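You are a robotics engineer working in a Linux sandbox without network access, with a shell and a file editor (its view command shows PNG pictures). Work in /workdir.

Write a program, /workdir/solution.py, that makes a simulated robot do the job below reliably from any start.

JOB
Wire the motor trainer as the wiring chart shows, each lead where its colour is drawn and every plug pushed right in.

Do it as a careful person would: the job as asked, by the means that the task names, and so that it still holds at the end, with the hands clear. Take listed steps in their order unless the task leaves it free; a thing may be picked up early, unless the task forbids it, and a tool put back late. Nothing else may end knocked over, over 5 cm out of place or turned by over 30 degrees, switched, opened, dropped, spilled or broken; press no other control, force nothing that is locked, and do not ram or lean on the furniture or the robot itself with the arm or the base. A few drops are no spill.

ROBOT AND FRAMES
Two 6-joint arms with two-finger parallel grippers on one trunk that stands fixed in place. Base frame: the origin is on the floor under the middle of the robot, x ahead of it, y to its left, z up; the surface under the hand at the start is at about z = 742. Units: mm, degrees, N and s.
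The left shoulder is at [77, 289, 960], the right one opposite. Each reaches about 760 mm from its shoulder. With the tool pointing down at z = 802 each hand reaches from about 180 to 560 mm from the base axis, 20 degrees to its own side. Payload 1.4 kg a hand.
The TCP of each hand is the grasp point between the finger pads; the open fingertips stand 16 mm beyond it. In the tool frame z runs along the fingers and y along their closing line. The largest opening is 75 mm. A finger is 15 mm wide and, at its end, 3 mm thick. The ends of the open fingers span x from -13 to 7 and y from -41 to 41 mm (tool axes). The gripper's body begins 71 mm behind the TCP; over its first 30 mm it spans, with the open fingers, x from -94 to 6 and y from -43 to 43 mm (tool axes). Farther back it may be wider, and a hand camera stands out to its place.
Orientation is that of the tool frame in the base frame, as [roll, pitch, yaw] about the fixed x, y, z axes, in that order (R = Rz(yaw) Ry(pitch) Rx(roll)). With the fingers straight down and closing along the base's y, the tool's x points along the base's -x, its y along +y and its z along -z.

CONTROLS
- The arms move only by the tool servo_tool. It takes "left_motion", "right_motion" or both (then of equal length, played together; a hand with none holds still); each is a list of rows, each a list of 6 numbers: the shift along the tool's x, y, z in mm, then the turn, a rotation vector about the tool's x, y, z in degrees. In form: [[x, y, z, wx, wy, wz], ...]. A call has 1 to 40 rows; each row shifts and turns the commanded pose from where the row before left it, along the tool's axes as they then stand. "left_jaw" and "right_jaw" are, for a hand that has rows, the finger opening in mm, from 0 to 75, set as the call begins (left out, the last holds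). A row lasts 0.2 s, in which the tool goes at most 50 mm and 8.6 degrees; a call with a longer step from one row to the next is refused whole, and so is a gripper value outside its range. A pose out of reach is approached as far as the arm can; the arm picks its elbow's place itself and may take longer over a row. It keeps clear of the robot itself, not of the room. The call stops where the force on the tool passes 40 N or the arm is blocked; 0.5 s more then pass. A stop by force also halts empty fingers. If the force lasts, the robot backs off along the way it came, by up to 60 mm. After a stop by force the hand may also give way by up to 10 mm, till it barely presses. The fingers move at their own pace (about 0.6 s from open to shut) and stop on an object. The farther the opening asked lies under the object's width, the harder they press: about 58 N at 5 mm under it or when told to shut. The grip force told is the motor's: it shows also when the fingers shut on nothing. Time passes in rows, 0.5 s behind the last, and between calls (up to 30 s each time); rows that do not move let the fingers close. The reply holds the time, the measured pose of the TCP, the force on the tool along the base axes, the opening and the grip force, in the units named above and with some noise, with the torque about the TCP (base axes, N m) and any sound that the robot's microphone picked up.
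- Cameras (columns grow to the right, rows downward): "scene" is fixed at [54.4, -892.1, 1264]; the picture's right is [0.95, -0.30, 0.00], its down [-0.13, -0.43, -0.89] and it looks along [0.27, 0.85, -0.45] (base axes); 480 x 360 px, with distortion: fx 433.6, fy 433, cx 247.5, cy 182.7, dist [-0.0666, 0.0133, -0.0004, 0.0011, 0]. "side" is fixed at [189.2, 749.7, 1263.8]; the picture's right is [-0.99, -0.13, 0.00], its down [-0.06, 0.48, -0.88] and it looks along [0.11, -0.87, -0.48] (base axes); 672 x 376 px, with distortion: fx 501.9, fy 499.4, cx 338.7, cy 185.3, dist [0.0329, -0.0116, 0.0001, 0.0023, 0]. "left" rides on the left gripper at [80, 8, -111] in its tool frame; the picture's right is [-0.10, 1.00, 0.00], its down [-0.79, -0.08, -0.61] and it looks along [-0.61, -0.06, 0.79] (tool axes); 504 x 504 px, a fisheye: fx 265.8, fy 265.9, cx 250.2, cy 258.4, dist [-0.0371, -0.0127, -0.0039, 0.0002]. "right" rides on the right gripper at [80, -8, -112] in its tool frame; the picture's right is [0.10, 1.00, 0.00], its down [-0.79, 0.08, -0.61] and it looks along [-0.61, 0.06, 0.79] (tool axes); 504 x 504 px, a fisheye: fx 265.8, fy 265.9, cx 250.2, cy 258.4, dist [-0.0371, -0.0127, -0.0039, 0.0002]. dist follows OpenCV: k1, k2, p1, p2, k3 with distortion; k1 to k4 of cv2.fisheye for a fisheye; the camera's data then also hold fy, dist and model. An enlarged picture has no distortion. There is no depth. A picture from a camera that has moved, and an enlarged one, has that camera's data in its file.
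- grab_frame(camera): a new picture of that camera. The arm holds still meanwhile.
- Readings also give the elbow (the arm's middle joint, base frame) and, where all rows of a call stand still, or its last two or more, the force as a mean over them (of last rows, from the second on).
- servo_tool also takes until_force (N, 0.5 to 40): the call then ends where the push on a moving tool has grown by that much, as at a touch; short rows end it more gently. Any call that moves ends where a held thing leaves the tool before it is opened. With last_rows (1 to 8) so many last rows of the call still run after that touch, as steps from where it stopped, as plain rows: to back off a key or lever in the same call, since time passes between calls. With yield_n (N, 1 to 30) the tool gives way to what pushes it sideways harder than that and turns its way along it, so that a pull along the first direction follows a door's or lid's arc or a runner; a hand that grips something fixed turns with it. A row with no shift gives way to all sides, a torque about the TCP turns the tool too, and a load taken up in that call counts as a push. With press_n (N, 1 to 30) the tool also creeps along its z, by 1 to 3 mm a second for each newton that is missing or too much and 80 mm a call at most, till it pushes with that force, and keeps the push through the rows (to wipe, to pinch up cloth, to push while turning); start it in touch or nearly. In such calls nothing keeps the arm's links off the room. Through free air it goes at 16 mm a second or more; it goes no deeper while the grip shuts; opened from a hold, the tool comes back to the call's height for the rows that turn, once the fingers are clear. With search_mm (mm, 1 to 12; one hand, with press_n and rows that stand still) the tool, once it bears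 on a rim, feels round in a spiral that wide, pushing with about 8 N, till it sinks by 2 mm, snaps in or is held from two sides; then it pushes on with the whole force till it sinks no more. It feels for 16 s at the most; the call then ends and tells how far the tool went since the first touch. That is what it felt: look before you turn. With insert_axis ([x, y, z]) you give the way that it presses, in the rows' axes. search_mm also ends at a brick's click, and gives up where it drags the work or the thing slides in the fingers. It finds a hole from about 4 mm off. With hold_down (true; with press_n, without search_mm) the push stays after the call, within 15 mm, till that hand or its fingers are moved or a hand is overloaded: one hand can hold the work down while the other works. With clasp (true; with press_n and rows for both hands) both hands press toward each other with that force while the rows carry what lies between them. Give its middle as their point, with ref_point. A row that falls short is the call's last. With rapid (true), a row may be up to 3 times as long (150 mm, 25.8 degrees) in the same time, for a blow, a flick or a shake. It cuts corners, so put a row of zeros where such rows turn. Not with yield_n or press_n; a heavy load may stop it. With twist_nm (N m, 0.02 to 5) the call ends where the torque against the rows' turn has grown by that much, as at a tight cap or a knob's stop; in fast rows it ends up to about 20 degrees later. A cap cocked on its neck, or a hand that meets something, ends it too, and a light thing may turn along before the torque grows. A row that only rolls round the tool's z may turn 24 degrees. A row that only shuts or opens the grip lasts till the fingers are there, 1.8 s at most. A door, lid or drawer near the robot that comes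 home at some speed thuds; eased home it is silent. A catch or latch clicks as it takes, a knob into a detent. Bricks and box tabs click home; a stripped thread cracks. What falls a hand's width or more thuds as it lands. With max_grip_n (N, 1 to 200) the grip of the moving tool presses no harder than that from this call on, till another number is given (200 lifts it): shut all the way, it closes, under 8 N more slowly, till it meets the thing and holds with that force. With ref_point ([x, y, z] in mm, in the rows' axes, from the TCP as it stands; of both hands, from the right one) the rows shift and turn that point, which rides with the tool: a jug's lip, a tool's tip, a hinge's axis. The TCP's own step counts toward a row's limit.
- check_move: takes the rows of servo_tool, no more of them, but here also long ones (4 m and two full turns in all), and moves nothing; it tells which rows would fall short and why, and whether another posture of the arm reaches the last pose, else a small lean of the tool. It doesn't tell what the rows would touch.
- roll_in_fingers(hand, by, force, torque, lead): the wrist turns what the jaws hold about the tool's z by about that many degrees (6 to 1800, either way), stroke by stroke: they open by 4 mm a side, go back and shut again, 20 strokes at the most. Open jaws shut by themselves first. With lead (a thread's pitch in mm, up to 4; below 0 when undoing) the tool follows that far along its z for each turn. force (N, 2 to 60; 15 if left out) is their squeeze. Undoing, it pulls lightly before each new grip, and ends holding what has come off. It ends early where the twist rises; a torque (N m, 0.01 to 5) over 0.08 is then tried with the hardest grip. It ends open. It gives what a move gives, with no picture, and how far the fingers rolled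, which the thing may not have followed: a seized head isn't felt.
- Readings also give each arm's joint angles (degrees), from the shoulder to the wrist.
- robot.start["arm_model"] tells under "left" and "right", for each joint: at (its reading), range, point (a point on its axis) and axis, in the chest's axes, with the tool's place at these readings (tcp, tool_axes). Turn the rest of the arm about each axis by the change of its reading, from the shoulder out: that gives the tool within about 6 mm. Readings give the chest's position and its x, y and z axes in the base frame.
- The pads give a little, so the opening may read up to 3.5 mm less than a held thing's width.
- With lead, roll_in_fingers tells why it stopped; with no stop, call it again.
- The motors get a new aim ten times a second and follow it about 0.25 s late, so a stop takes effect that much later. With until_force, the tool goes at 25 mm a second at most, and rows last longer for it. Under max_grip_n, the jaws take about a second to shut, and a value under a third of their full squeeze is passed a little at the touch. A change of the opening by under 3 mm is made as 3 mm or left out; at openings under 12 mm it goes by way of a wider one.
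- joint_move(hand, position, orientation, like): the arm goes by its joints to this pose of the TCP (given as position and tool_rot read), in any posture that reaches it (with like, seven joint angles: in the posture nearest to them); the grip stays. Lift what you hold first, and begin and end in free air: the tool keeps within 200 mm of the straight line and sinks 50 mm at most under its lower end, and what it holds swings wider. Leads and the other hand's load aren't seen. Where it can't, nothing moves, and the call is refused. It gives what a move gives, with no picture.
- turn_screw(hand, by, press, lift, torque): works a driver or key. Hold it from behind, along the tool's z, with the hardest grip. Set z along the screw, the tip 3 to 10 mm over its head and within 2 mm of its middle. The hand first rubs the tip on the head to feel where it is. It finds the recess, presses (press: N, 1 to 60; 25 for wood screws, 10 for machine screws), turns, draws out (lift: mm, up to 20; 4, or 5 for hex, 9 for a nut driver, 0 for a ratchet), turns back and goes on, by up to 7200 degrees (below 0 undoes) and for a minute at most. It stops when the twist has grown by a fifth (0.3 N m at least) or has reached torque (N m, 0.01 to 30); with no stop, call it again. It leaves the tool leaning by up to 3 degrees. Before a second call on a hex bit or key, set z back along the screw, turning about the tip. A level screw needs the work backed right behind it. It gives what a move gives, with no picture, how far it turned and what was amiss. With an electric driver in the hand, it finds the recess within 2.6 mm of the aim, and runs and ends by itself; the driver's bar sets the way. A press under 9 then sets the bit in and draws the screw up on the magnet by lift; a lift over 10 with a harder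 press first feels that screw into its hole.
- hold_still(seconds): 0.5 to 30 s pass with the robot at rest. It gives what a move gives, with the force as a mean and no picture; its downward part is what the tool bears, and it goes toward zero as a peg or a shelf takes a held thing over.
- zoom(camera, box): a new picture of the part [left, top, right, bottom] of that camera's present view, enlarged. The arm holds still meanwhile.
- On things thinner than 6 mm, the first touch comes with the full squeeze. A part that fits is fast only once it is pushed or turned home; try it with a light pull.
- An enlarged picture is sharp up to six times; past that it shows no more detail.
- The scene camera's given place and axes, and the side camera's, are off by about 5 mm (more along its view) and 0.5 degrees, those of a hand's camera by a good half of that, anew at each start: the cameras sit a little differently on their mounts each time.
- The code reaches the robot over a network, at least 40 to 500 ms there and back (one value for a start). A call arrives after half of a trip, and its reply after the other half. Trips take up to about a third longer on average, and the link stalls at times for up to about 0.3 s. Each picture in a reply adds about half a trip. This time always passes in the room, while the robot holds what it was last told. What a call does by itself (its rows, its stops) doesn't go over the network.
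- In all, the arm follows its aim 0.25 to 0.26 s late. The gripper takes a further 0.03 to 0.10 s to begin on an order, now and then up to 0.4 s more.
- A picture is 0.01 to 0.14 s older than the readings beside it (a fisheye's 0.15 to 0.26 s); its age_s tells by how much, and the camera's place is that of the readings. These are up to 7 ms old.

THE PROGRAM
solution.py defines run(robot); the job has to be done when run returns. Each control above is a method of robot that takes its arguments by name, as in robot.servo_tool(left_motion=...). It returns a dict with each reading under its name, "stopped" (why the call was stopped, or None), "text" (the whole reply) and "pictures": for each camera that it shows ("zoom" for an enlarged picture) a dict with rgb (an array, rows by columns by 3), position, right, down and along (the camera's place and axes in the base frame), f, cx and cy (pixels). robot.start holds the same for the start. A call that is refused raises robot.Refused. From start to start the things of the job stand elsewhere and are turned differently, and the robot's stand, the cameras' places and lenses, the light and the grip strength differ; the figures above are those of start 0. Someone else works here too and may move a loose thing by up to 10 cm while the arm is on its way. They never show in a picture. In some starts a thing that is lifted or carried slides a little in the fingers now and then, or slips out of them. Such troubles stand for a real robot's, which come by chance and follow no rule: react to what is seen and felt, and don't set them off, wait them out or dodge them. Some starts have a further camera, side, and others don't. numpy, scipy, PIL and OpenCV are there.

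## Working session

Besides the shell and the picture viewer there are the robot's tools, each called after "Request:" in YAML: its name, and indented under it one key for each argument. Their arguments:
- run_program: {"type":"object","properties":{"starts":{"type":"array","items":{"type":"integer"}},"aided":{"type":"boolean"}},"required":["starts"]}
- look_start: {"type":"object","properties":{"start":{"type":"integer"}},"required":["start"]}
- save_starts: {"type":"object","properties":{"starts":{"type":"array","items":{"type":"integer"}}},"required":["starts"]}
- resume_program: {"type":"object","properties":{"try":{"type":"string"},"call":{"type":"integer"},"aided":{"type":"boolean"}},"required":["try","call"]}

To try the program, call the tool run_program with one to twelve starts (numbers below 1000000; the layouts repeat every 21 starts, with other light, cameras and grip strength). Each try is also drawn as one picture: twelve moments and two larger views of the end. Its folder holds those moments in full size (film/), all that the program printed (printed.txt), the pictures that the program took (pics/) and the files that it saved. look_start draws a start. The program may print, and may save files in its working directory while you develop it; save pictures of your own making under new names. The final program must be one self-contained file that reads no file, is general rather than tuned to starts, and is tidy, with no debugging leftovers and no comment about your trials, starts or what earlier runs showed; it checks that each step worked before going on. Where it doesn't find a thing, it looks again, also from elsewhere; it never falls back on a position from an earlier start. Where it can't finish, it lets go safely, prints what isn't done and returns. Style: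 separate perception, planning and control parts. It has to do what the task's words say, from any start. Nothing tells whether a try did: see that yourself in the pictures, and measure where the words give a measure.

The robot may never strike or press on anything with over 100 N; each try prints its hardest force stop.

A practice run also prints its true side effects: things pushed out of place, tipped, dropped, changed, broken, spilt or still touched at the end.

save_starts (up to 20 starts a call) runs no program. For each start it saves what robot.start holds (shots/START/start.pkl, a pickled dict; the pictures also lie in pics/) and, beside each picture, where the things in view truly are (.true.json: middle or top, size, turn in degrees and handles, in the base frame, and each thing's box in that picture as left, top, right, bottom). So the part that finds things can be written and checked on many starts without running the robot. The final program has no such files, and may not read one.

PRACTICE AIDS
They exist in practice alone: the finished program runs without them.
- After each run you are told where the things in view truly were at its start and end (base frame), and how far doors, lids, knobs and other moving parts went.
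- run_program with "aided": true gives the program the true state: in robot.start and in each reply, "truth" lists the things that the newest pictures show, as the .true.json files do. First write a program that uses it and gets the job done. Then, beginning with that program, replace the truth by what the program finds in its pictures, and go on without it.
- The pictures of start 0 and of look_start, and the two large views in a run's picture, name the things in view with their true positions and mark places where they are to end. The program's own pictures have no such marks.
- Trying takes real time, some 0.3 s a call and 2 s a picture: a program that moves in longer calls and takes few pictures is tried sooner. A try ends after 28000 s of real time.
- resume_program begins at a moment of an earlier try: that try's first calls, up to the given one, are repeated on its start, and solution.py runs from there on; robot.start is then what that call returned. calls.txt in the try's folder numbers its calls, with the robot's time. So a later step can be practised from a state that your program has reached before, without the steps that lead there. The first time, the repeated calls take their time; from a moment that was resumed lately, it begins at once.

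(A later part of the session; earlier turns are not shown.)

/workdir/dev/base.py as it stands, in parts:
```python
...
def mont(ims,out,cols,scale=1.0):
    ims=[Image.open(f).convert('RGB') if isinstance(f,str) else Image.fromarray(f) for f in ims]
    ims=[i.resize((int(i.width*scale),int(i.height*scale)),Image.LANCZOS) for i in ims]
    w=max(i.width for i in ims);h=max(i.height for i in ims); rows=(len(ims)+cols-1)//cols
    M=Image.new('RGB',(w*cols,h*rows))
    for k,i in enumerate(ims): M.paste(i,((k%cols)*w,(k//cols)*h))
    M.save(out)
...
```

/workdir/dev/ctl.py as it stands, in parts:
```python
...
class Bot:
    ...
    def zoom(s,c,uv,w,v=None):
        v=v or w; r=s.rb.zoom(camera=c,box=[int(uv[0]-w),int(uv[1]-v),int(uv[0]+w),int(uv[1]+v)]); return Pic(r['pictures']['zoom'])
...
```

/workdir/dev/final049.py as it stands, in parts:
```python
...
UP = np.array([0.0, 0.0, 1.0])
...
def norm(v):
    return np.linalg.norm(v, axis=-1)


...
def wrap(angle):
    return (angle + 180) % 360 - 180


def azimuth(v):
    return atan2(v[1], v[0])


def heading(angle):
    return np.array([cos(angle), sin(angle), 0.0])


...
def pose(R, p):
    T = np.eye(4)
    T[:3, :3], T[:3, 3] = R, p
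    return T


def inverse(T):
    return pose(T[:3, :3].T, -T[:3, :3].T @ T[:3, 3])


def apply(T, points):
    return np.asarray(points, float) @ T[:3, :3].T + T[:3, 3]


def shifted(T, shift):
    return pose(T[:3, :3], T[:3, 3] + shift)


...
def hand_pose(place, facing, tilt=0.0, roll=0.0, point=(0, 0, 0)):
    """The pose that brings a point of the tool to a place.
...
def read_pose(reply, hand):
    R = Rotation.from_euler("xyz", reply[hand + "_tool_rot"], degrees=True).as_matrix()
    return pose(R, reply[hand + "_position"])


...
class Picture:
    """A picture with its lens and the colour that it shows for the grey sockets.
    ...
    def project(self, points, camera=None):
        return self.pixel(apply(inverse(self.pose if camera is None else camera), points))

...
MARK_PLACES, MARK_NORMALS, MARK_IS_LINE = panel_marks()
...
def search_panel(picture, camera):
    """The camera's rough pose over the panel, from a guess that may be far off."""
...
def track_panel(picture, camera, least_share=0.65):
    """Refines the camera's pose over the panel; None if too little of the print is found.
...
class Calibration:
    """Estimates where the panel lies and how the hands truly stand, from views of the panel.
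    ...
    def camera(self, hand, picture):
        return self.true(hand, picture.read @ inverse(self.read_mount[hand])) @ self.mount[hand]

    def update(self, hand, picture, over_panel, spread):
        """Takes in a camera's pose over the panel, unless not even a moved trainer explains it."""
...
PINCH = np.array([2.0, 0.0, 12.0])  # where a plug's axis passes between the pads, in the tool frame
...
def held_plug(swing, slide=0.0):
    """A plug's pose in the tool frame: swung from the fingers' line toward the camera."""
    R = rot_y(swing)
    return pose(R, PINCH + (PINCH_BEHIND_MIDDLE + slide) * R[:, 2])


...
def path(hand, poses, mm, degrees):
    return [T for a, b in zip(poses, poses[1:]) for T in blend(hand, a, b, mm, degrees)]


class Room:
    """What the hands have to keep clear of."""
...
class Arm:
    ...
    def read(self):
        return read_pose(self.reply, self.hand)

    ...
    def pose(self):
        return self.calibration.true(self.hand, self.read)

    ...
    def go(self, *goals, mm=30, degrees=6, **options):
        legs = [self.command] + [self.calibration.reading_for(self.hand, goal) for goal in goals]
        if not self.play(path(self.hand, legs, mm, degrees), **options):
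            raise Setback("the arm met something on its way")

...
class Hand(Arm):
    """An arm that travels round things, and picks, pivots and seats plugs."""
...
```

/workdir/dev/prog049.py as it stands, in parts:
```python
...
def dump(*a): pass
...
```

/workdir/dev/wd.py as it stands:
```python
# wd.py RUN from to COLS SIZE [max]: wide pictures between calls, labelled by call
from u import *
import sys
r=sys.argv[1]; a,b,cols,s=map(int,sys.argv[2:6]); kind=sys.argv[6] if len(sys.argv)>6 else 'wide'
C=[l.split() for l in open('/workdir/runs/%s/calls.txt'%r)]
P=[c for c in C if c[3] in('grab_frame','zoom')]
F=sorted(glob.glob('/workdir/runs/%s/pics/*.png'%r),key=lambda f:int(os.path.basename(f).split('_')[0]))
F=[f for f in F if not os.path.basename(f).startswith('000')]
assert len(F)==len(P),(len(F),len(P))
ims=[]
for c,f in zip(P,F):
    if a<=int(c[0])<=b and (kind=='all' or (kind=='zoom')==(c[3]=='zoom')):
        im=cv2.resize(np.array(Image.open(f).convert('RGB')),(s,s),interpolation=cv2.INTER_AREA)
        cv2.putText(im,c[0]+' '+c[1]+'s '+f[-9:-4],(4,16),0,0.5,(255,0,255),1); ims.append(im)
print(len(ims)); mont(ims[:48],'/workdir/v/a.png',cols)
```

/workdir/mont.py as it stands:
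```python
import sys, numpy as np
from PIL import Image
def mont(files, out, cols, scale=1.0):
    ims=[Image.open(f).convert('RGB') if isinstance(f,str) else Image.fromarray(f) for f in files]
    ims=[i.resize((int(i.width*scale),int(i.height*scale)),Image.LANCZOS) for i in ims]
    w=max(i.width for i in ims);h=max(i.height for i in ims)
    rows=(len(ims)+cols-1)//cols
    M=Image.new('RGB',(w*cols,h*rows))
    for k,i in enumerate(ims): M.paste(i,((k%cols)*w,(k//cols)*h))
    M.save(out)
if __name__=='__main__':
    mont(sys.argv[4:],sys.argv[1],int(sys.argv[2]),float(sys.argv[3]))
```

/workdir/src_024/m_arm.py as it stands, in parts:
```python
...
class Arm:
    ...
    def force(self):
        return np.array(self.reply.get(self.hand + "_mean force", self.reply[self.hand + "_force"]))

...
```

View /workdir/v/a.png

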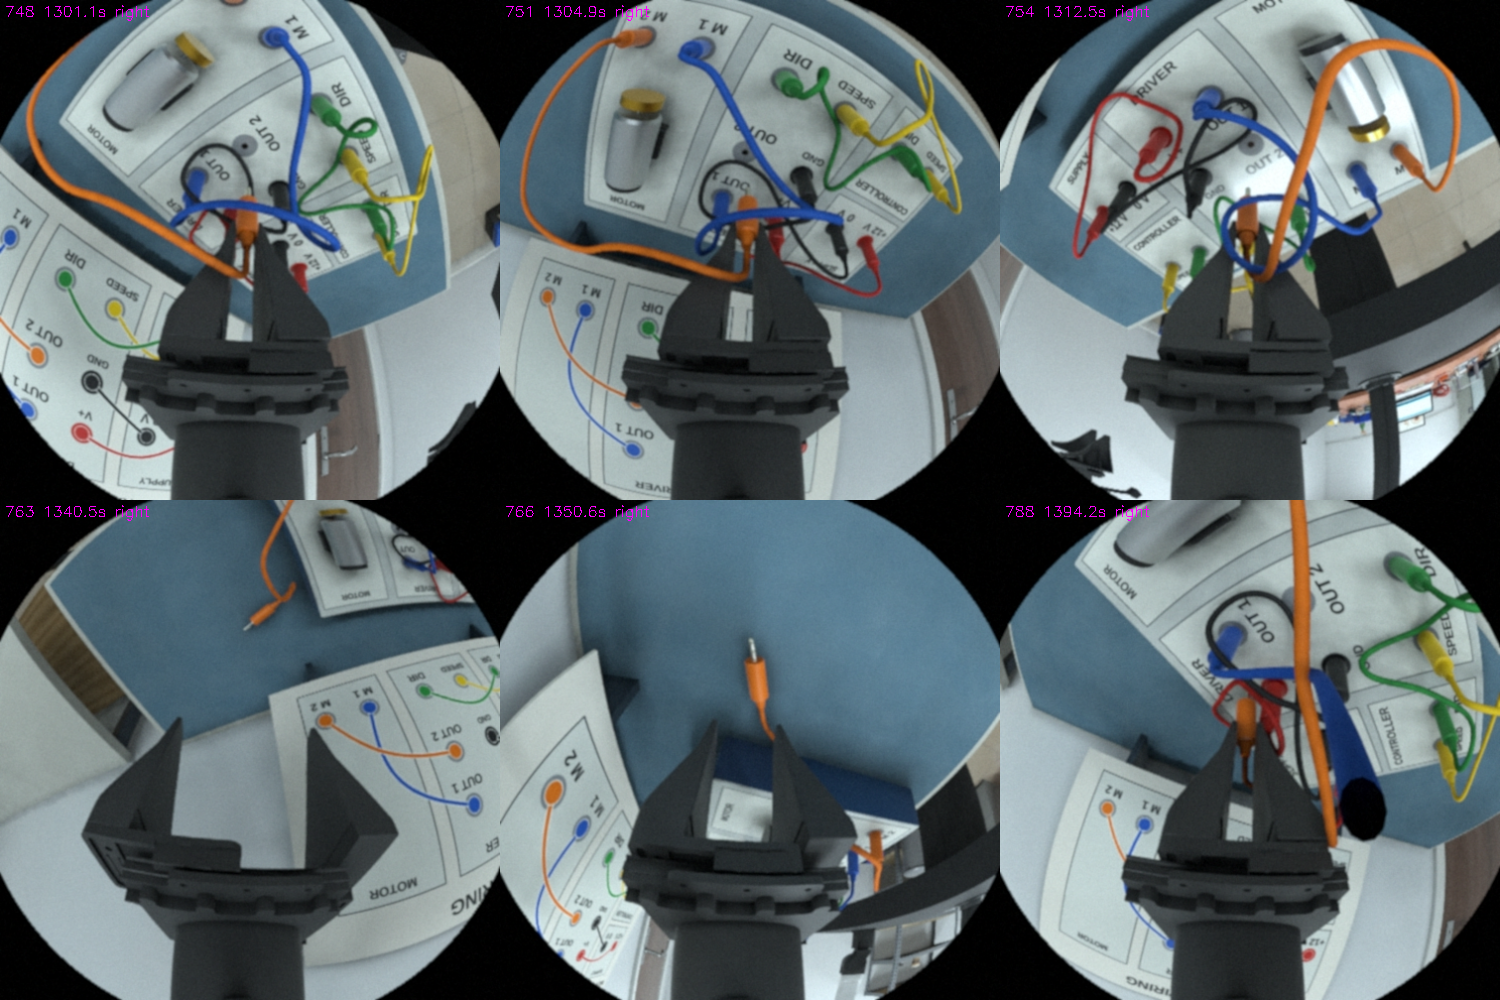

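```bash
cd /workdir/dev; cat u.py | head -40; ls ../runs/049_start171/pics | sed -n '1,8p'; cat $(ls ../runs/049_start171/pics/*.json | sed -n 6p) | head -c 700; ls ../shots | tr '\n' ' '; ls; cat ../stub.py
```

```text
import sys,pickle,glob,json,os
sys.path.insert(0,'/workdir/dev'); sys.path.insert(0,'/workdir')
from prog import *
import prog
from mont import mont
from PIL import Image
np.set_printoptions(precision=2,suppress=True,linewidth=170)
def loadD(f):
    c,D=pickle.load(open(f,'rb'))
    for p in D.values(): p.rgb=p.rgb.astype(np.float32)
    return c,D
def u8(a): return np.clip(np.nan_to_num(a),0,255).astype(np.uint8)
def ck(run,n):
    import harness
    u=pickle.Unpickler(open(glob.glob('/workdir/runs/%s*/ck/%04d.pkl'%(run,n))[0],'rb')); u.persistent_load=lambda i:None; return u.load()
000_left.json
000_left.png
000_right.json
000_right.png
000_scene.json
000_scene.png
000_side.json
000_side.png
{"position": [300.2, 81.0, 1007.6], "right": [0.7372, 0.675, 0.0307], "down": [0.3601, -0.4308, 0.8274], "along": [0.5718, -0.599, -0.5607], "f": 265.8, "cx": 250.2, "cy": 258.4, "fy": 265.9, "dist": [-0.0371, -0.0127, -0.0039, 0.0002], "model": "fisheye", "age_s": 0.178}0 1 10 11 12 13 14 15 16 17 18 19 2 3 4 5 6 7 8 9 __pycache__
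base.py
charts.pkl
cm.pkl
ctl.py
final.py
final049.py
harness.py
held_new.pkl
held_old.pkl
ins.py
kin.py
layouts.pkl
lint.py
mklay.py
panel.py
plug.py
prog.py
prog032.py
prog036.py
prog038.py
prog041.py
prog048.py
prog049.py
replay.py
rises.pkl
rises2.pkl
rv.py
st_023.pkl
st_024_start21.pkl
st_024_start26.pkl
st_024_start31.pkl
t1.py
t10.py
t11.py
t12.py
t13.py
t14.py
t15.py
t16.py
t17.py
t18.py
t19.py
t2.py
t20.py
t21.py
t22.py
t23.py
t24.py
t25.py
t26.py
t3.py
t30.py
t31.py
t32.py
t33.py
t4.py
t40.py
t41.py
t42.py
t43.py
t44.py
t45.py
t46.py
t47.py
t48.py
t49.py
t5.py
t50.py
t51.py
t52.py
t53.py
t6.py
t60.py
t61.py
t62.py
t63.py
t64.py
t65.py
t7.py
t70.py
t71.py
t72.py
t73.py
t74.py
t75.py
t76.py
t77.py
t78.py
t79.py
t8.py
t80.py
t81.py
t82.py
t83.py
t84.py
t85.py
t9.py
u.py
wd.py
import sys; sys.path.insert(0,'/workdir/dev')
import harness
def run(robot):
    harness.go(robot)
```

```bash
cd /workdir; cat dev/harness.py 2>/dev/null | head -120; cat sm lg
```

```text
import re,sys,pickle,json,os,traceback,time,glob
sys.path.insert(0,'/workdir/dev'); sys.path.insert(0,'/workdir')
import prog
from prog import *
from PIL import Image
np.set_printoptions(precision=1,suppress=True,linewidth=220,legacy='1.25')
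class Wrap:
    def __init__(s,rb,n=0): s.rb=rb; s.n=n; s.start=rb.start; s.Refused=rb.Refused; s.last=rb.start; s.truth=None
    def __getattr__(s,k):
        def f(**kw):
            r=getattr(s.rb,k)(**kw); s.n+=1
            if 'clock' in r: s.last=r
            if r.get('truth'): s.truth=r['truth']
            for l in r.get('text','').split('\n'):
                if k not in ('grab_frame','zoom') and l.strip() and not re.match(r'(stop|clock|(left|right)[_ ](position|tool_rot|force|moment|finger|joint|elbow|mean)|chest |head pan|heard)',l): prog.note('TEXT',l[:300])
            if r.get('heard') and 'snap' not in str(r['heard']): prog.note('HEARD',r['heard'])
            return r
        return f
class Pk(pickle.Pickler):
    def persistent_id(s,o): return 'R' if isinstance(o,Wrap) else None
def go(robot,resume=None,then=None,limit=None,setbacks=12):
    R=Wrap(robot); f=open('log.txt','w'); os.makedirs('fits',exist_ok=True); os.makedirs('ck',exist_ok=True); cnt=[0]; last={}
    def note(*a): print('%4d'%R.n,*[round(float(x),2) if isinstance(x,float) else x for x in a],file=f,flush=True)
    def show(kind,*a):
        if kind!='fit': return
        pics,plug,edges,found=a; p=pics[0]; im=np.clip(p.rgb,0,255).astype(np.uint8).copy(); pts=edges[0][0]
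        for u,ok in zip(p.project(apply(plug,pts)),found): cv2.circle(im,tuple(np.int32(u*16)),14,(0,255,255) if ok else (255,0,255),-1,8,4)
        k=last[R.n]=last.get(R.n,-1)+1; Image.fromarray(im).save('fits/%04d_%d.jpg'%(R.n,k),quality=88)
        if k==0:
            q=copy.copy(p); q.rgb=p.rgb.astype(np.uint8); pickle.dump((q,plug),open('fits/%04d.pkl'%R.n,'wb'))
    ctx={}
    def dump(tag,p,*a):
        q=copy.copy(p); q.rgb=p.rgb.astype(np.uint8); c=dict(ctx); cal=c.pop('calibration',None)
        pickle.dump(dict(c,tag=tag,pic=q,a=a,panel=cal and cal.panel,truth=R.truth),open('fits/d%04d_%s.pkl'%(R.n,tag),'wb'))
    prog.dump=dump; prog.context=lambda **k:ctx.update(k)
    class Done(Exception): pass
    def checkpoint(job,tag,*a):
        note('==',tag,*a,'t=%.0f'%R.last['clock'],dict(job.room.plugged)); Pk(open('ck/%04d.pkl'%R.n,'wb')).dump(job)
        if tag=='plug':
            cnt[0]+=1
            if limit and cnt[0]>limit: raise Done
    def setback(job,e):
        note('SETBACK',e)
        if not isinstance(e,Setback): traceback.print_exc(file=f)
        ctx['n']=ctx.get('n',0)+1
        if ctx['n']>setbacks: raise Done
    prog.setback=setback
    def true_rise(p):
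        t=R.truth or []; t=t.get('things',[]) if isinstance(t,dict) else t
        return [('T',x['centre'][2]-803) for x in t if 'plug' in x.get('name','') and 'centre' in x and norm(np.array(x['centre'][:2])-p[:2])<15]
    prog.true_rise=true_rise
    prog.note,prog.show,prog.checkpoint=note,show,checkpoint; t0=time.time()
    try:
        if resume:
            u=pickle.Unpickler(open(resume,'rb')); u.persistent_load=lambda i:R; job=u.load(); R.n=int(os.path.basename(resume)[:4])
            then(job,R) if then else (job.wire(),[job.attempt(h.park) for h in job.hands.values()],note('GIVEUP',job.undone()))
        else: prog.run(R)
    except Done: pass
    except Exception: traceback.print_exc(file=f); print('ERR')
    note('END real %.0f cpu %.0f'%(time.time()-t0,time.process_time())); f.flush()
#!/usr/bin/env python3
# sm RUN [maxevents]: digest of each start of a run
import sys,glob,re,os
M=int(sys.argv[2]) if len(sys.argv)>2 else 12
for d in sorted(glob.glob('/workdir/runs/%s*'%sys.argv[1]),key=lambda d:int(d.split('start')[1])):
    if not os.path.exists(d+'/log.txt'): continue
    out=[];ev=0;n=0
    for l in open(d+'/log.txt'):
        w=l.split()
        if not w: continue
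        s=None
        if w[0].isdigit() and len(w)>1:
            k=w[1]
            if k=='==' and w[2]=='plug': s='|%s@%s'%(w[3][:3],w[0])
            elif k=='SEATED': s='S%s%s%s'%(w[3],'' if w[5]=='True' else '!','' if w[7]!='None' and float(w[7])<1.5 else '(%s)'%w[7])+''.join('[T%s]'%x for x in re.findall(r"'T', (-?[\d.]+)",l) if abs(float(x))>0.5)
            elif k=='holds': s='h%d%s'%(round(float(w[2])),'?' if float(w[-1])<0.8 else '')
            elif k=='TEXT': s='<%s TEXT %s>'%(w[0],l.split('(',1)[-1][:50].strip())
            elif k=='MISSED': s='M'
            elif k in('TURN','TOW','REPIVOT','UNPLUG','DRAG'): s=k
            elif k=='MOVED': s='MOVED%s'%re.sub(r'\s+',' ',l.split('MOVED')[1].strip())
            elif k=='STOP': s='<%s stop %s>'%(w[0],re.sub(r'.*?hand\): ','',l.strip())[:22])
            elif k in('SETBACK','HEARD','REVIEW','END','GIVEUP'):
                t=re.sub(r'\s+',' ',l.strip()).replace('the ','')[:42]; s='<%s>'%t.replace('SETBACK ','!! '); ev+=k=='SETBACK'
                if k=='END' and ev>M: out.append('... '+s)
        elif 'Error' in l or l.startswith('prog.'): out.append('<<%s>>'%l.strip()[:100])
        if s and ev<=M: out.append(s)
    print('##',os.path.basename(d),' '.join(out))
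#!/bin/bash
# lg RUN [from] [to]
d=/workdir/runs/$1; [ -d $d ] || d=$(ls -d $d* | head -1); grep -vE " (track|fix|chi|grey) " $d/log.txt | awk -v a=${2:-0} -v b=${3:-99999} '($1+0>=a && $1+0<=b) || $1+0==0' | sed 's/array//g; s/  */ /g; s/\[ /[/g' | cut -c1-190
```

```bash
cd /workdir/dev; cat > trk.py <<'EOF'
# trk.py RUN [from] [to]: replays the panel calibration on a try's wide pictures
from u import *
import sys
r=sys.argv[1]; a=int(sys.argv[2]) if len(sys.argv)>2 else 0; b=int(sys.argv[3]) if len(sys.argv)>3 else 99999
C=[l.split() for l in open('/workdir/runs/%s/calls.txt'%r)]
P=[c for c in C if c[3] in('grab_frame','zoom')]
F=sorted(glob.glob('/workdir/runs/%s/pics/*.png'%r),key=lambda f:int(os.path.basename(f).split('_')[0]))
F=[f for f in F if not os.path.basename(f).startswith('000')]
def load(f):
    d=json.load(open(f[:-4]+'.json')); d['rgb']=np.array(Image.open(f).convert('RGB')); return d
st=pickle.load(open('/workdir/shots/0/start.pkl','rb'))
cal=Calibration(st); first=None; last=None; out=[]
for c,f in zip(P,F):
    if c[3]!='grab_frame' or int(c[0])>b: continue
    hand=f.split('_')[-1][:-4]; p=Picture(load(f))
    g=inverse(cal.panel)@cal.camera(hand,p)
    seen=track_panel(p,g,0.3) or track_panel(p,search_panel(p,g))
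    ok=seen is not None and cal.update(hand,p,*seen)
    s=cal.state[-3:].copy()
    if int(c[0])<50: first=last=s; continue
    if int(c[0])>=a and (norm(s-last)>3): out.append('%s:%s'%(c[0],(s-first).round(0)))
    if norm(s-last)>3: last=s
print(r,first.round(),' '.join(out))
EOF
time python3 trk.py 049_start171 0 1100
```

```text
049_start171 [414. -21.  -3.] 788:[-71. -51. -33.]
real	0m43.070s
user	0m42.215s
sys	0m0.904s
```

```bash
cd /workdir/dev; cat > /tmp/t.py <<'EOF'
import sys; sys.argv=['x','049_start171','0','756']
exec(open('/workdir/dev/trk.py').read())
ims=[]
for c,f in zip(P,F):
    if c[3]=='grab_frame' and int(c[0]) in (692,754,763,766,788,843):
        p=Picture(load(f)); cam=cal.camera('right',p); im=u8(p.rgb).copy()
        print(c[0],'tcp',(cam@inverse(cal.mount['right']))[:3,3].round(),'facing',azimuth((cam@inverse(cal.mount['right']))[:3,1])-90)
        for u in p.project(apply(cal.panel,MARK_PLACES),cam): cv2.circle(im,tuple(np.int32(u)),1,(255,0,255),-1)
        ims.append(im)
mont(ims,'/workdir/v/a.png',3)
EOF
PYTHONPATH=. python3 /tmp/t.py
```

```text
Traceback (most recent call last):
  File "/tmp/t.py", line 2, in <module>
    exec(open('/workdir/dev/trk.py').read())
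    ~~~~^^^^^^^^^^^^^^^^^^^^^^^^^^^^^^^^^^^^
  File "<string>", line 2, in <module>
  File "/workdir/dev/u.py", line 3, in <module>
    from prog import *
  File "/workdir/dev/prog.py", line 15, in <module>
    import cv2
ModuleNotFoundError: No module named 'cv2'
```

View /workdir/v/a.png

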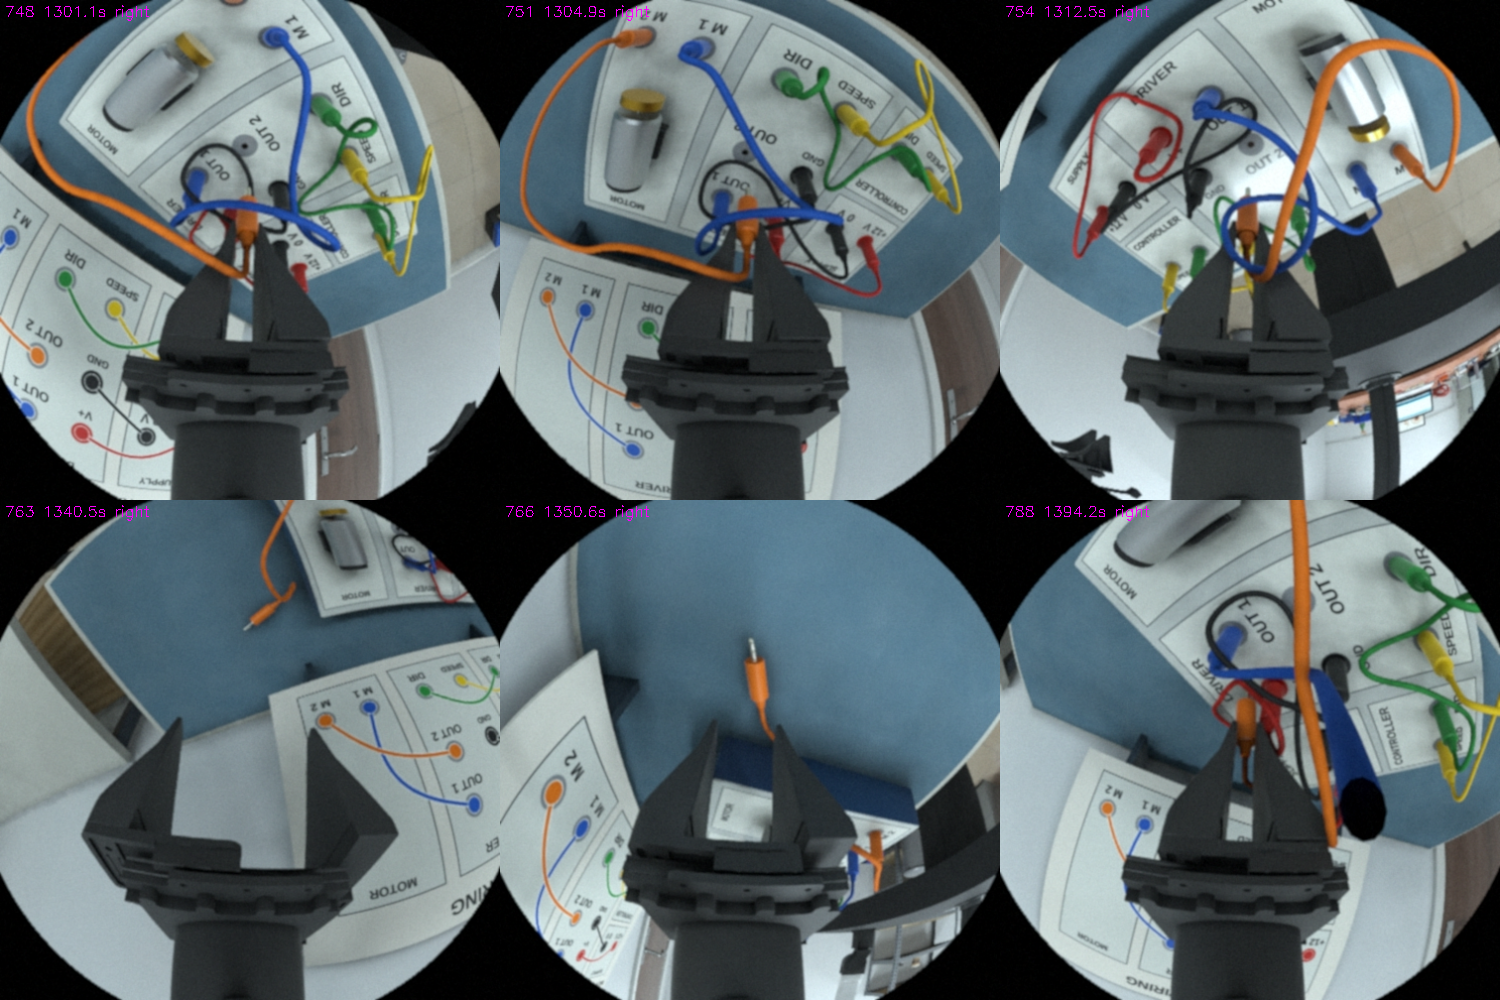

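```bash
cd /workdir/dev; cp /tmp/t.py t86.py; python3 t86.py
```

```text
049_start171 [414. -21.  -3.] 
692 tcp [ 496. -228.  955.] facing 45.50735777448014
754 tcp [396. -27. 866.] facing -223.89863972269998
763 tcp [ 493. -244.  964.] facing -29.742154636028495
766 tcp [ 490. -222.  805.] facing -264.24000108896246
788 tcp [395. -86. 845.] facing 13.52348017961775
843 tcp [330. -74. 870.] facing -262.4416275120399
```

View /workdir/v/a.png

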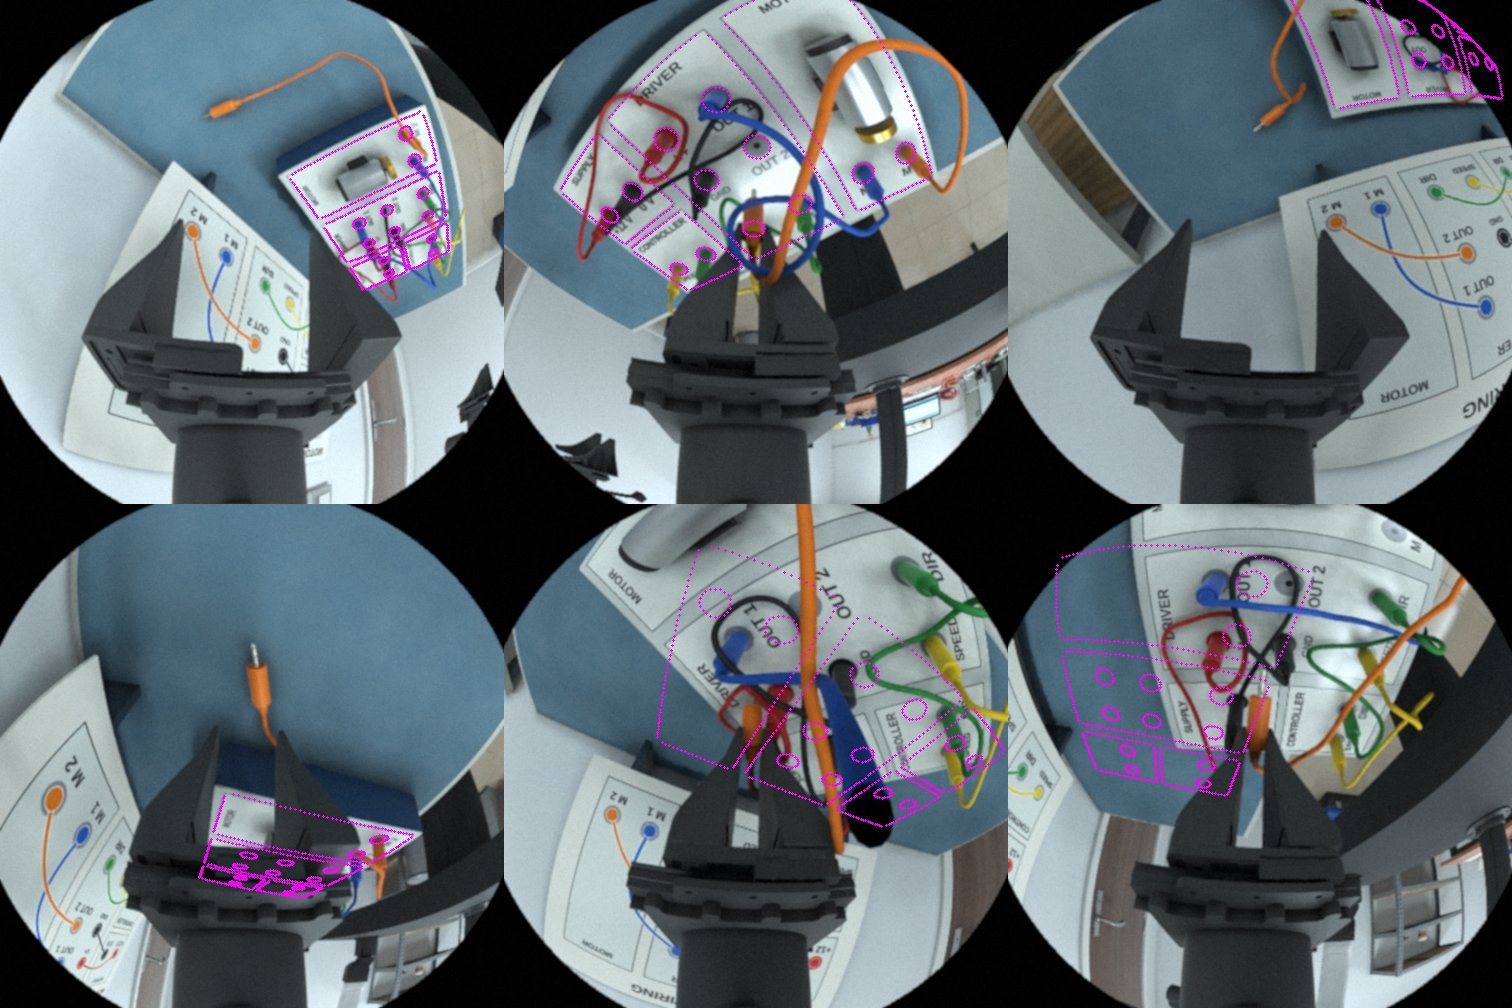

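```bash
cd /workdir; cat > solution.py <<'EOF'
import sys; sys.path.insert(0,'/workdir/dev')
import importlib, exp
def run(robot):
    exp.run(robot)
EOF
cp solution.py stub_exp.py
cat > dev/exp.py <<'EOF'
from u import *
def shot(robot,tag):
    T=read_pose(robot.hold_still(seconds=0.5),'right')
    print(tag,T[:3,3].round(),'facing',round(wrap(azimuth(T[:3,1])-90)),'z',T[:3,2])
    robot.grab_frame(camera='right')
    for cam in ('scene','side'):
        try:
            d=robot.grab_frame(camera=cam)['pictures'][cam]; p=Picture(d); u=p.project(T[:3,3]+[0,70,60]); h=95
            robot.zoom(camera=cam,box=[int(u[0]-h),int(u[1]-h),int(u[0]+h),int(u[1]+h)])
        except robot.Refused as e: print(e)
def run(robot):
    shot(robot,'start')
EOF
grep -h PIVOT runs/04[18]*/log.txt | grep -v REPIVOT | awk '{n++; if ($3>$5) {l++; if ($3>55) big++}} END {print n,l,big}'
```

```text
327 66 65
```

Request:
resume_program:
  try: "049_start171"
  call: 786

```text
start 171: the program ran to its end; ended at 1390 s after 6 calls; force stops 0; side effects: mt orange lead b is still touched; mt blue lead is still touched; mt orange lead is still touched; picture: runs/050_start171/film.png
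truly, at the start (base frame, mm): red patch lead middle [320.0, 318.0, 745.0]; red plug middle [308.0, 222.0, 748.0], turned 6.0 degrees; red plug middle [349.0, 226.0, 748.0], turned 6.0 degrees; black patch lead middle [421.0, 268.0, 745.0]; black plug middle [388.0, 177.0, 748.0], turned -6.0 degrees; black plug middle [429.0, 172.0, 748.0], turned 169.0 degrees; yellow patch lead middle [545.0, 288.0, 745.0]; yellow plug middle [499.0, 203.0, 748.0], turned -14.0 degrees; yellow plug middle [539.0, 192.0, 748.0], turned -14.0 degrees; green patch lead middle [377.0, -335.0, 746.0]; green plug middle [316.0, -252.0, 748.0], turned 25.0 degrees; green plug middle [359.0, -247.0, 748.0], turned 28.0 degrees; blue patch lead middle [429.0, -326.0, 746.0]; blue plug middle [400.0, -241.0, 748.0], turned -140.0 degrees; blue plug middle [438.0, -222.0, 748.0], turned -175.0 degrees; orange patch lead middle [515.0, -321.0, 745.0]
truly, at the end (base frame, mm): red patch lead middle [472.0, 16.0, 821.0]; red plug middle [457.0, -8.0, 803.0], turned 5.0 degrees; red plug middle [451.0, 88.0, 803.0], turned -132.0 degrees; black patch lead middle [435.0, -20.0, 824.0]; black plug middle [413.0, -6.0, 803.0], turned 87.0 degrees; black plug middle [448.0, 48.0, 803.0], turned -153.0 degrees; yellow patch lead middle [321.0, 38.0, 824.0]; yellow plug middle [353.0, -2.0, 803.0], turned -88.0 degrees; yellow plug middle [359.0, 94.0, 803.0], turned -103.0 degrees; green patch lead middle [355.0, -6.0, 823.0]; green plug middle [350.0, -48.0, 803.0], turned 156.0 degrees; green plug middle [356.0, 54.0, 803.0], turned 165.0 degrees; blue patch lead middle [410.0, -108.0, 887.0]; blue plug middle [454.0, -55.0, 803.0], turned 72.0 degrees; blue plug middle [347.0, -104.0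, 803.0], turned 179.0 degrees; orange patch lead middle [428.0, -187.0, 847.0]
start [ 433. -203.  801.] facing -76 z [-0.1  -0.01 -1.  ]
```

```bash
cd /workdir/dev; cat > last.py <<'EOF'
# last.py RUN COLS SIZE [regex]: pictures that a resumed program took
from u import *
import re
r=sys.argv[1]; cols,s=int(sys.argv[2]),int(sys.argv[3]); pat=sys.argv[4] if len(sys.argv)>4 else '.'
F=sorted(glob.glob('/workdir/runs/%s*/pics/*.png'%r),key=lambda f:int(os.path.basename(f).split('_')[0]))
F=[f for f in F if re.search(pat,os.path.basename(f))]
n=int(sys.argv[5]) if len(sys.argv)>5 else 24
ims=[]
for f in F[-n:]:
    im=cv2.resize(np.array(Image.open(f).convert('RGB')),(s,s),interpolation=cv2.INTER_AREA); cv2.putText(im,os.path.basename(f)[:-4],(4,16),0,0.5,(255,0,255),1); ims.append(im)
print(len(F)); mont(ims,'/workdir/v/a.png',cols)
EOF
python3 last.py 050 3 520 'zoom|right' 3
```

```text
3
```

View /workdir/v/a.png

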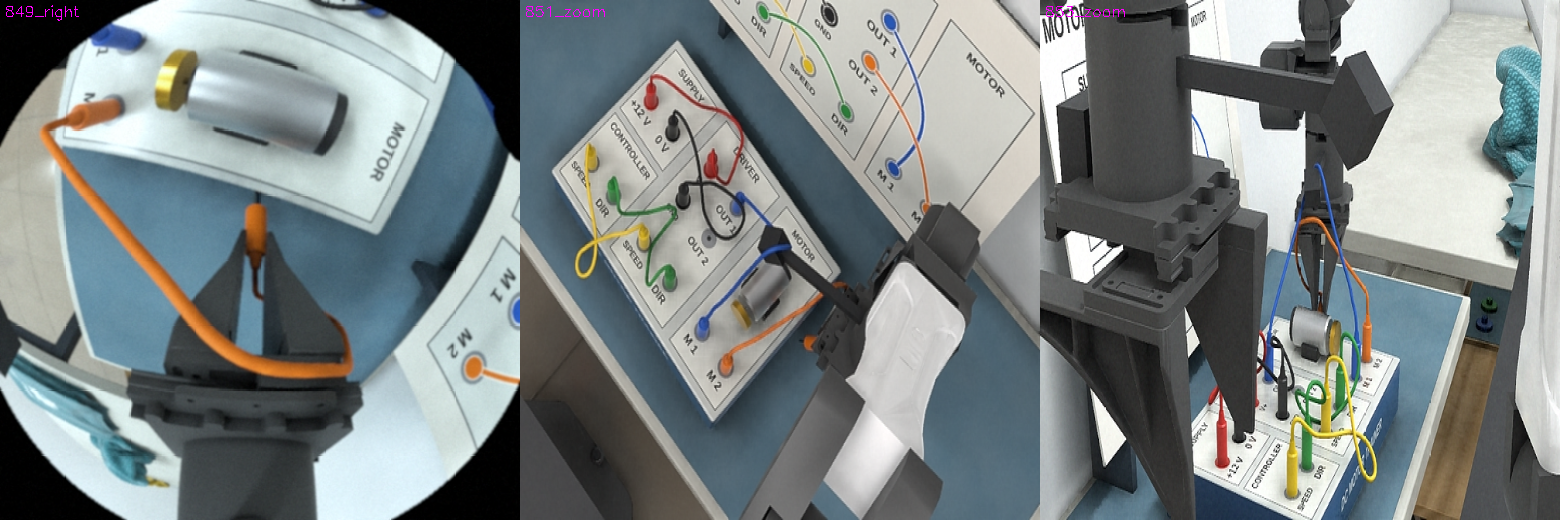

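View /workdir/runs/050_start171/film.png

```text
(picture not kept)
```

```bash
cd /workdir; grep -h " lag " runs/048*/log.txt | awk '$2=="lag"{print int($3)}' | sort -n | uniq -c | tr '\n' ';'; echo; grep -l CAUGHT runs/*/log.txt; cd dev; cat > t87.py <<'EOF'
import sys; sys.argv=['x','049_start171','0','756']
exec(open('/workdir/dev/trk.py').read())
pickle.dump(cal,open('/workdir/dev/cal171.pkl','wb'))
EOF
python3 t87.py
cat > exp.py <<'EOF'
from u import *
def shot(robot,hand,tag):
    T=hand.pose
    print(tag,T[:3,3].round(),'facing',round(wrap(azimuth(T[:3,1])-90)),'z',T[:3,2])
    d=robot.grab_frame(camera='scene')['pictures']['scene']; p=Picture(d); u=p.project(np.array([420,-140,850.])); h=90
    robot.zoom(camera='scene',box=[int(u[0]-h),int(u[1]-h),int(u[0]+h),int(u[1]+h)])
def lags(hand):
    cam=hand.calibration.mount[hand.hand][:3,3]
    return '%s z %.0f tcp %s cam %s F %s'%('',hand.pose[2,3],(hand.command[:3,3]-hand.read[:3,3]).round(),(apply(hand.command,cam)-apply(hand.read,cam)).round(),hand.force.round())
def setup(robot):
    cal=pickle.load(open('/workdir/dev/cal171.pkl','rb')); room=Room(cal)
    room.plugged={0:'red',4:'red',1:'black',6:'black',2:'yellow',8:'yellow',3:'green',9:'green',5:'blue',10:'blue',11:'orange'}
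    hand=Hand(robot,room,'right'); hand.plug=held_plug(20); return hand
def run(robot):
    hand=setup(robot); T=hand.pose; facing=azimuth(T[:3,1])-90; pinch=apply(T,PINCH)
    for dz in (0,15,30,45,60):
        hand.go(shifted(T,dz*UP),mm=16); print('rise',dz,lags(hand))
    shot(robot,hand,'risen')
    hand.go(T,mm=10)
    D=hand_pose(pinch+10*heading(facing)+10*UP,facing,42,0,PINCH)
    hand.go(D,mm=10,degrees=4); print('duck',lags(hand)); shot(robot,hand,'ducked')
    for d in range(15,106,15):
        hand.go(shifted(D,d*heading(facing)),mm=16); print('back',d,lags(hand))
        if d in (45,75,105): shot(robot,hand,'back')
    E=shifted(D,105*heading(facing))
    for dz in (30,60,90,120):
        hand.go(shifted(E,dz*UP),mm=16); print('rise',dz,lags(hand))
    shot(robot,hand,'end')
EOF
```

```text
      1 -4;      4 -3;      3 -2;     10 -1;     17 0;     17 1;     25 2;     27 3;     19 4;     18 5;      7 6;      5 7;      8 8;      1 10;      1 11;      1 19;      1 21;
runs/045_start163/log.txt
runs/046_start166/log.txt
runs/047_start163/log.txt
runs/048_start169/log.txt
runs/048_start187/log.txt
049_start171 [414. -21.  -3.] 
```

Request:
resume_program:
  try: "049_start171"
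  call: 786

```text
start 171: the program ran to its end; ended at 1411 s after 30 calls; force stops 0; side effects: mt orange lead b is still touched; mt orange lead is still touched; picture: runs/051_start171/film.png
truly, at the start (base frame, mm): red patch lead middle [320.0, 318.0, 745.0]; red plug middle [308.0, 222.0, 748.0], turned 6.0 degrees; red plug middle [349.0, 226.0, 748.0], turned 6.0 degrees; black patch lead middle [421.0, 268.0, 745.0]; black plug middle [388.0, 177.0, 748.0], turned -6.0 degrees; black plug middle [429.0, 172.0, 748.0], turned 169.0 degrees; yellow patch lead middle [545.0, 288.0, 745.0]; yellow plug middle [499.0, 203.0, 748.0], turned -14.0 degrees; yellow plug middle [539.0, 192.0, 748.0], turned -14.0 degrees; green patch lead middle [377.0, -335.0, 746.0]; green plug middle [316.0, -252.0, 748.0], turned 25.0 degrees; green plug middle [359.0, -247.0, 748.0], turned 28.0 degrees; blue patch lead middle [429.0, -326.0, 746.0]; blue plug middle [400.0, -241.0, 748.0], turned -140.0 degrees; blue plug middle [438.0, -222.0, 748.0], turned -175.0 degrees; orange patch lead middle [515.0, -321.0, 745.0]
truly, at the end (base frame, mm): red patch lead middle [477.0, -11.0, 821.0]; red plug middle [462.0, -36.0, 803.0], turned 5.0 degrees; red plug middle [455.0, 61.0, 803.0], turned -132.0 degrees; black patch lead middle [439.0, -48.0, 824.0]; black plug middle [418.0, -33.0, 803.0], turned 88.0 degrees; black plug middle [453.0, 21.0, 803.0], turned -153.0 degrees; yellow patch lead middle [326.0, 10.0, 824.0]; yellow plug middle [358.0, -30.0, 803.0], turned -88.0 degrees; yellow plug middle [363.0, 66.0, 803.0], turned -103.0 degrees; green patch lead middle [359.0, -33.0, 823.0]; green plug middle [355.0, -76.0, 803.0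], turned 157.0 degrees; green plug middle [361.0, 26.0, 803.0], turned 165.0 degrees; blue patch lead middle [410.0, -111.0, 887.0]; blue plug middle [459.0, -82.0, 804.0], turned 71.0 degrees; blue plug middle [352.0, -132.0, 803.0], turned 180.0 degrees; orange patch lead middle [419.0, -257.0, 907.0]
rise 0  z 805 tcp [0. 0. 0.] cam [-0.  0.  0.] F [  1.  10. -12.]
rise 15  z 808 tcp [ 2.  2. 12.] cam [ 1.  1. 13.] F [  3.  11. -17.]
rise 30  z 812 tcp [ 5.  7. 23.] cam [ 2.  2. 25.] F [  2.  12. -20.]
rise 45  z 819 tcp [ 9. 13. 31.] cam [ 4.  5. 36.] F [  4.  11. -23.]
rise 60  z 825 tcp [ 9. 22. 39.] cam [ 4. 10. 48.] F [ -9.   8. -25.]
risen [ 436. -217.  825.] facing -80 z [-0.11 -0.09 -0.99]
duck  z 846 tcp [ -7.   2. -30.] cam [ -8.   5. -44.] F [ 2.  1. -1.]
ducked [ 451. -196.  846.] facing -80 z [ 0.13 -0.57 -0.81]
back 15  z 842 tcp [ -5.   0. -26.] cam [ -6.   3. -40.] F [1. 2. 1.]
back 30  z 841 tcp [ -6.   0. -26.] cam [ -7.   3. -39.] F [ 4.  3. -1.]
back 45  z 839 tcp [ -6.  -0. -24.] cam [ -7.   3. -37.] F [ 4.  3. -1.]
back [ 458. -238.  839.] facing -80 z [ 0.12 -0.58 -0.81]
back 60  z 838 tcp [ -5.  -0. -23.] cam [ -6.   3. -36.] F [ 2.  1. -2.]
back 75  z 837 tcp [ -5.   0. -21.] cam [ -6.   3. -35.] F [-0.  0. -0.]
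back [ 462. -269.  837.] facing -80 z [ 0.12 -0.58 -0.81]
back 90  z 835 tcp [ -3.  -0. -19.] cam [ -5.   3. -33.] F [ 3.  2. -1.]
back 105  z 832 tcp [  0.  -0. -17.] cam [ -1.   3. -31.] F [ 1.  0. -0.]
back [ 462. -298.  832.] facing -80 z [ 0.11 -0.58 -0.81]
rise 30  z 857 tcp [  7.   2. -12.] cam [  6.   5. -26.] F [-1.  1. -2.]
rise 60  z 891 tcp [ -1.   8. -15.] cam [ -2.  11. -30.] F [-3. -0. -1.]
rise 90  z 917 tcp [  1.   8. -12.] cam [ -0.  11. -26.] F [-3.  0. -1.]
rise 120  z 944 tcp [ 8.  9. -9.] cam [  6.  13. -25.] F [-2.  1. -4.]
end [ 455. -307.  944.] facing -79 z [ 0.09 -0.57 -0.82]
```

```bash
cd /workdir/dev; cat ../runs/051*/printed.txt; python3 last.py 051 3 480 zoom 6
```

```text
rise 0  z 805 tcp [0. 0. 0.] cam [-0.  0.  0.] F [  1.  10. -12.]
rise 15  z 808 tcp [ 2.  2. 12.] cam [ 1.  1. 13.] F [  3.  11. -17.]
rise 30  z 812 tcp [ 5.  7. 23.] cam [ 2.  2. 25.] F [  2.  12. -20.]
rise 45  z 819 tcp [ 9. 13. 31.] cam [ 4.  5. 36.] F [  4.  11. -23.]
rise 60  z 825 tcp [ 9. 22. 39.] cam [ 4. 10. 48.] F [ -9.   8. -25.]
risen [ 436. -217.  825.] facing -80 z [-0.11 -0.09 -0.99]
duck  z 846 tcp [ -7.   2. -30.] cam [ -8.   5. -44.] F [ 2.  1. -1.]
ducked [ 451. -196.  846.] facing -80 z [ 0.13 -0.57 -0.81]
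back 15  z 842 tcp [ -5.   0. -26.] cam [ -6.   3. -40.] F [1. 2. 1.]
back 30  z 841 tcp [ -6.   0. -26.] cam [ -7.   3. -39.] F [ 4.  3. -1.]
back 45  z 839 tcp [ -6.  -0. -24.] cam [ -7.   3. -37.] F [ 4.  3. -1.]
back [ 458. -238.  839.] facing -80 z [ 0.12 -0.58 -0.81]
back 60  z 838 tcp [ -5.  -0. -23.] cam [ -6.   3. -36.] F [ 2.  1. -2.]
back 75  z 837 tcp [ -5.   0. -21.] cam [ -6.   3. -35.] F [-0.  0. -0.]
back [ 462. -269.  837.] facing -80 z [ 0.12 -0.58 -0.81]
back 90  z 835 tcp [ -3.  -0. -19.] cam [ -5.   3. -33.] F [ 3.  2. -1.]
back 105  z 832 tcp [  0.  -0. -17.] cam [ -1.   3. -31.] F [ 1.  0. -0.]
back [ 462. -298.  832.] facing -80 z [ 0.11 -0.58 -0.81]
rise 30  z 857 tcp [  7.   2. -12.] cam [  6.   5. -26.] F [-1.  1. -2.]
rise 60  z 891 tcp [ -1.   8. -15.] cam [ -2.  11. -30.] F [-3. -0. -1.]
rise 90  z 917 tcp [  1.   8. -12.] cam [ -0.  11. -26.] F [-3.  0. -1.]
rise 120  z 944 tcp [ 8.  9. -9.] cam [  6.  13. -25.] F [-2.  1. -4.]
end [ 455. -307.  944.] facing -79 z [ 0.09 -0.57 -0.82]
6
```

View /workdir/v/a.png

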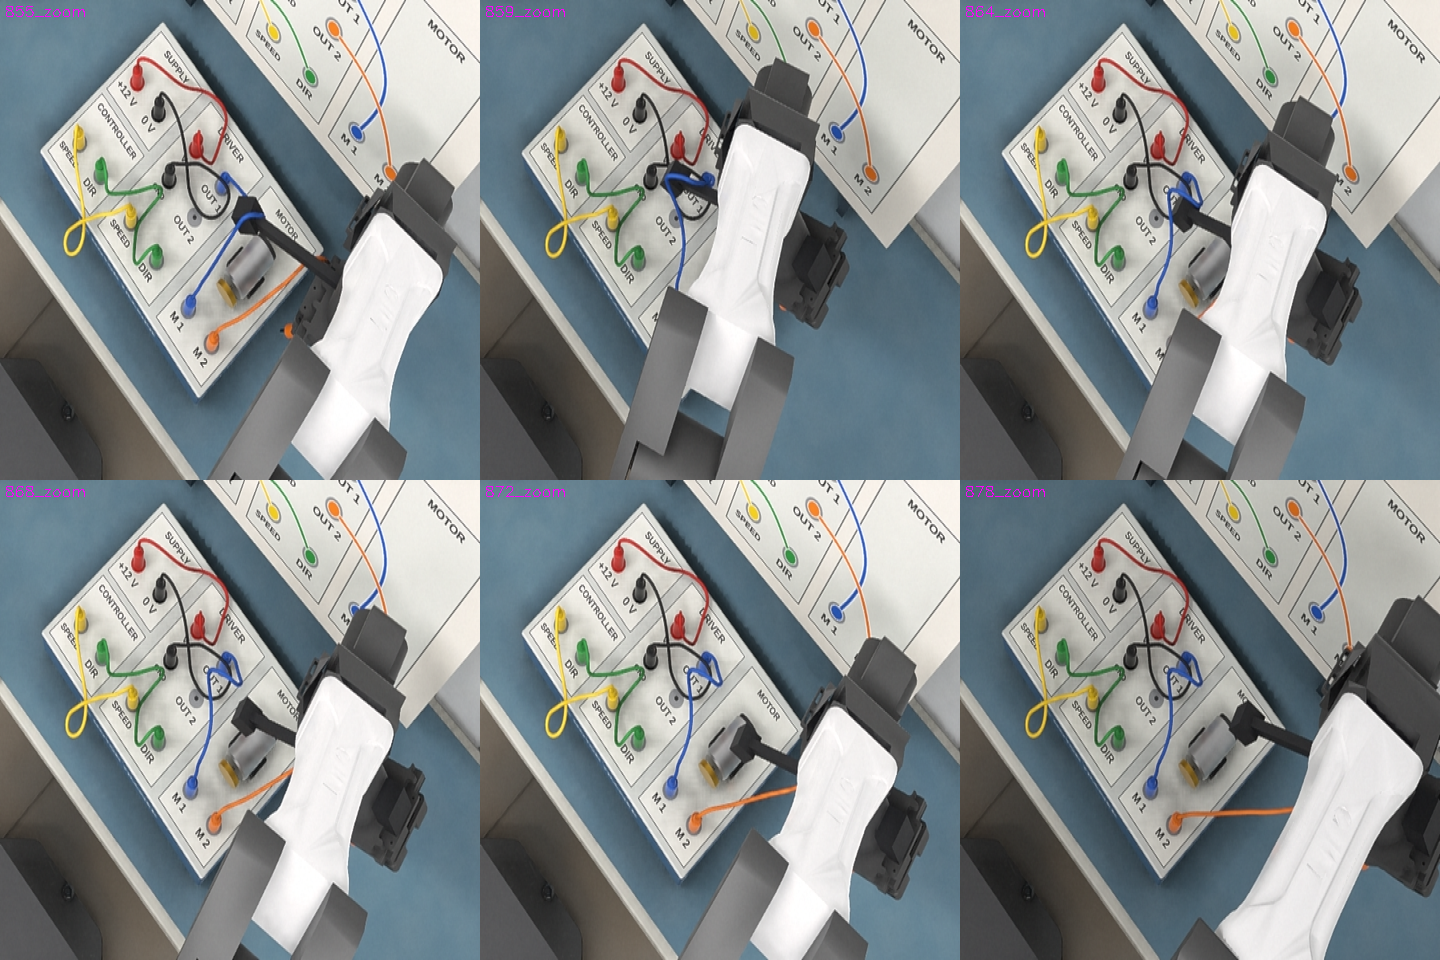

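```bash
cd /workdir/dev; python3 wd.py 049_start171 850 1500 8 200
```

```text
206
```

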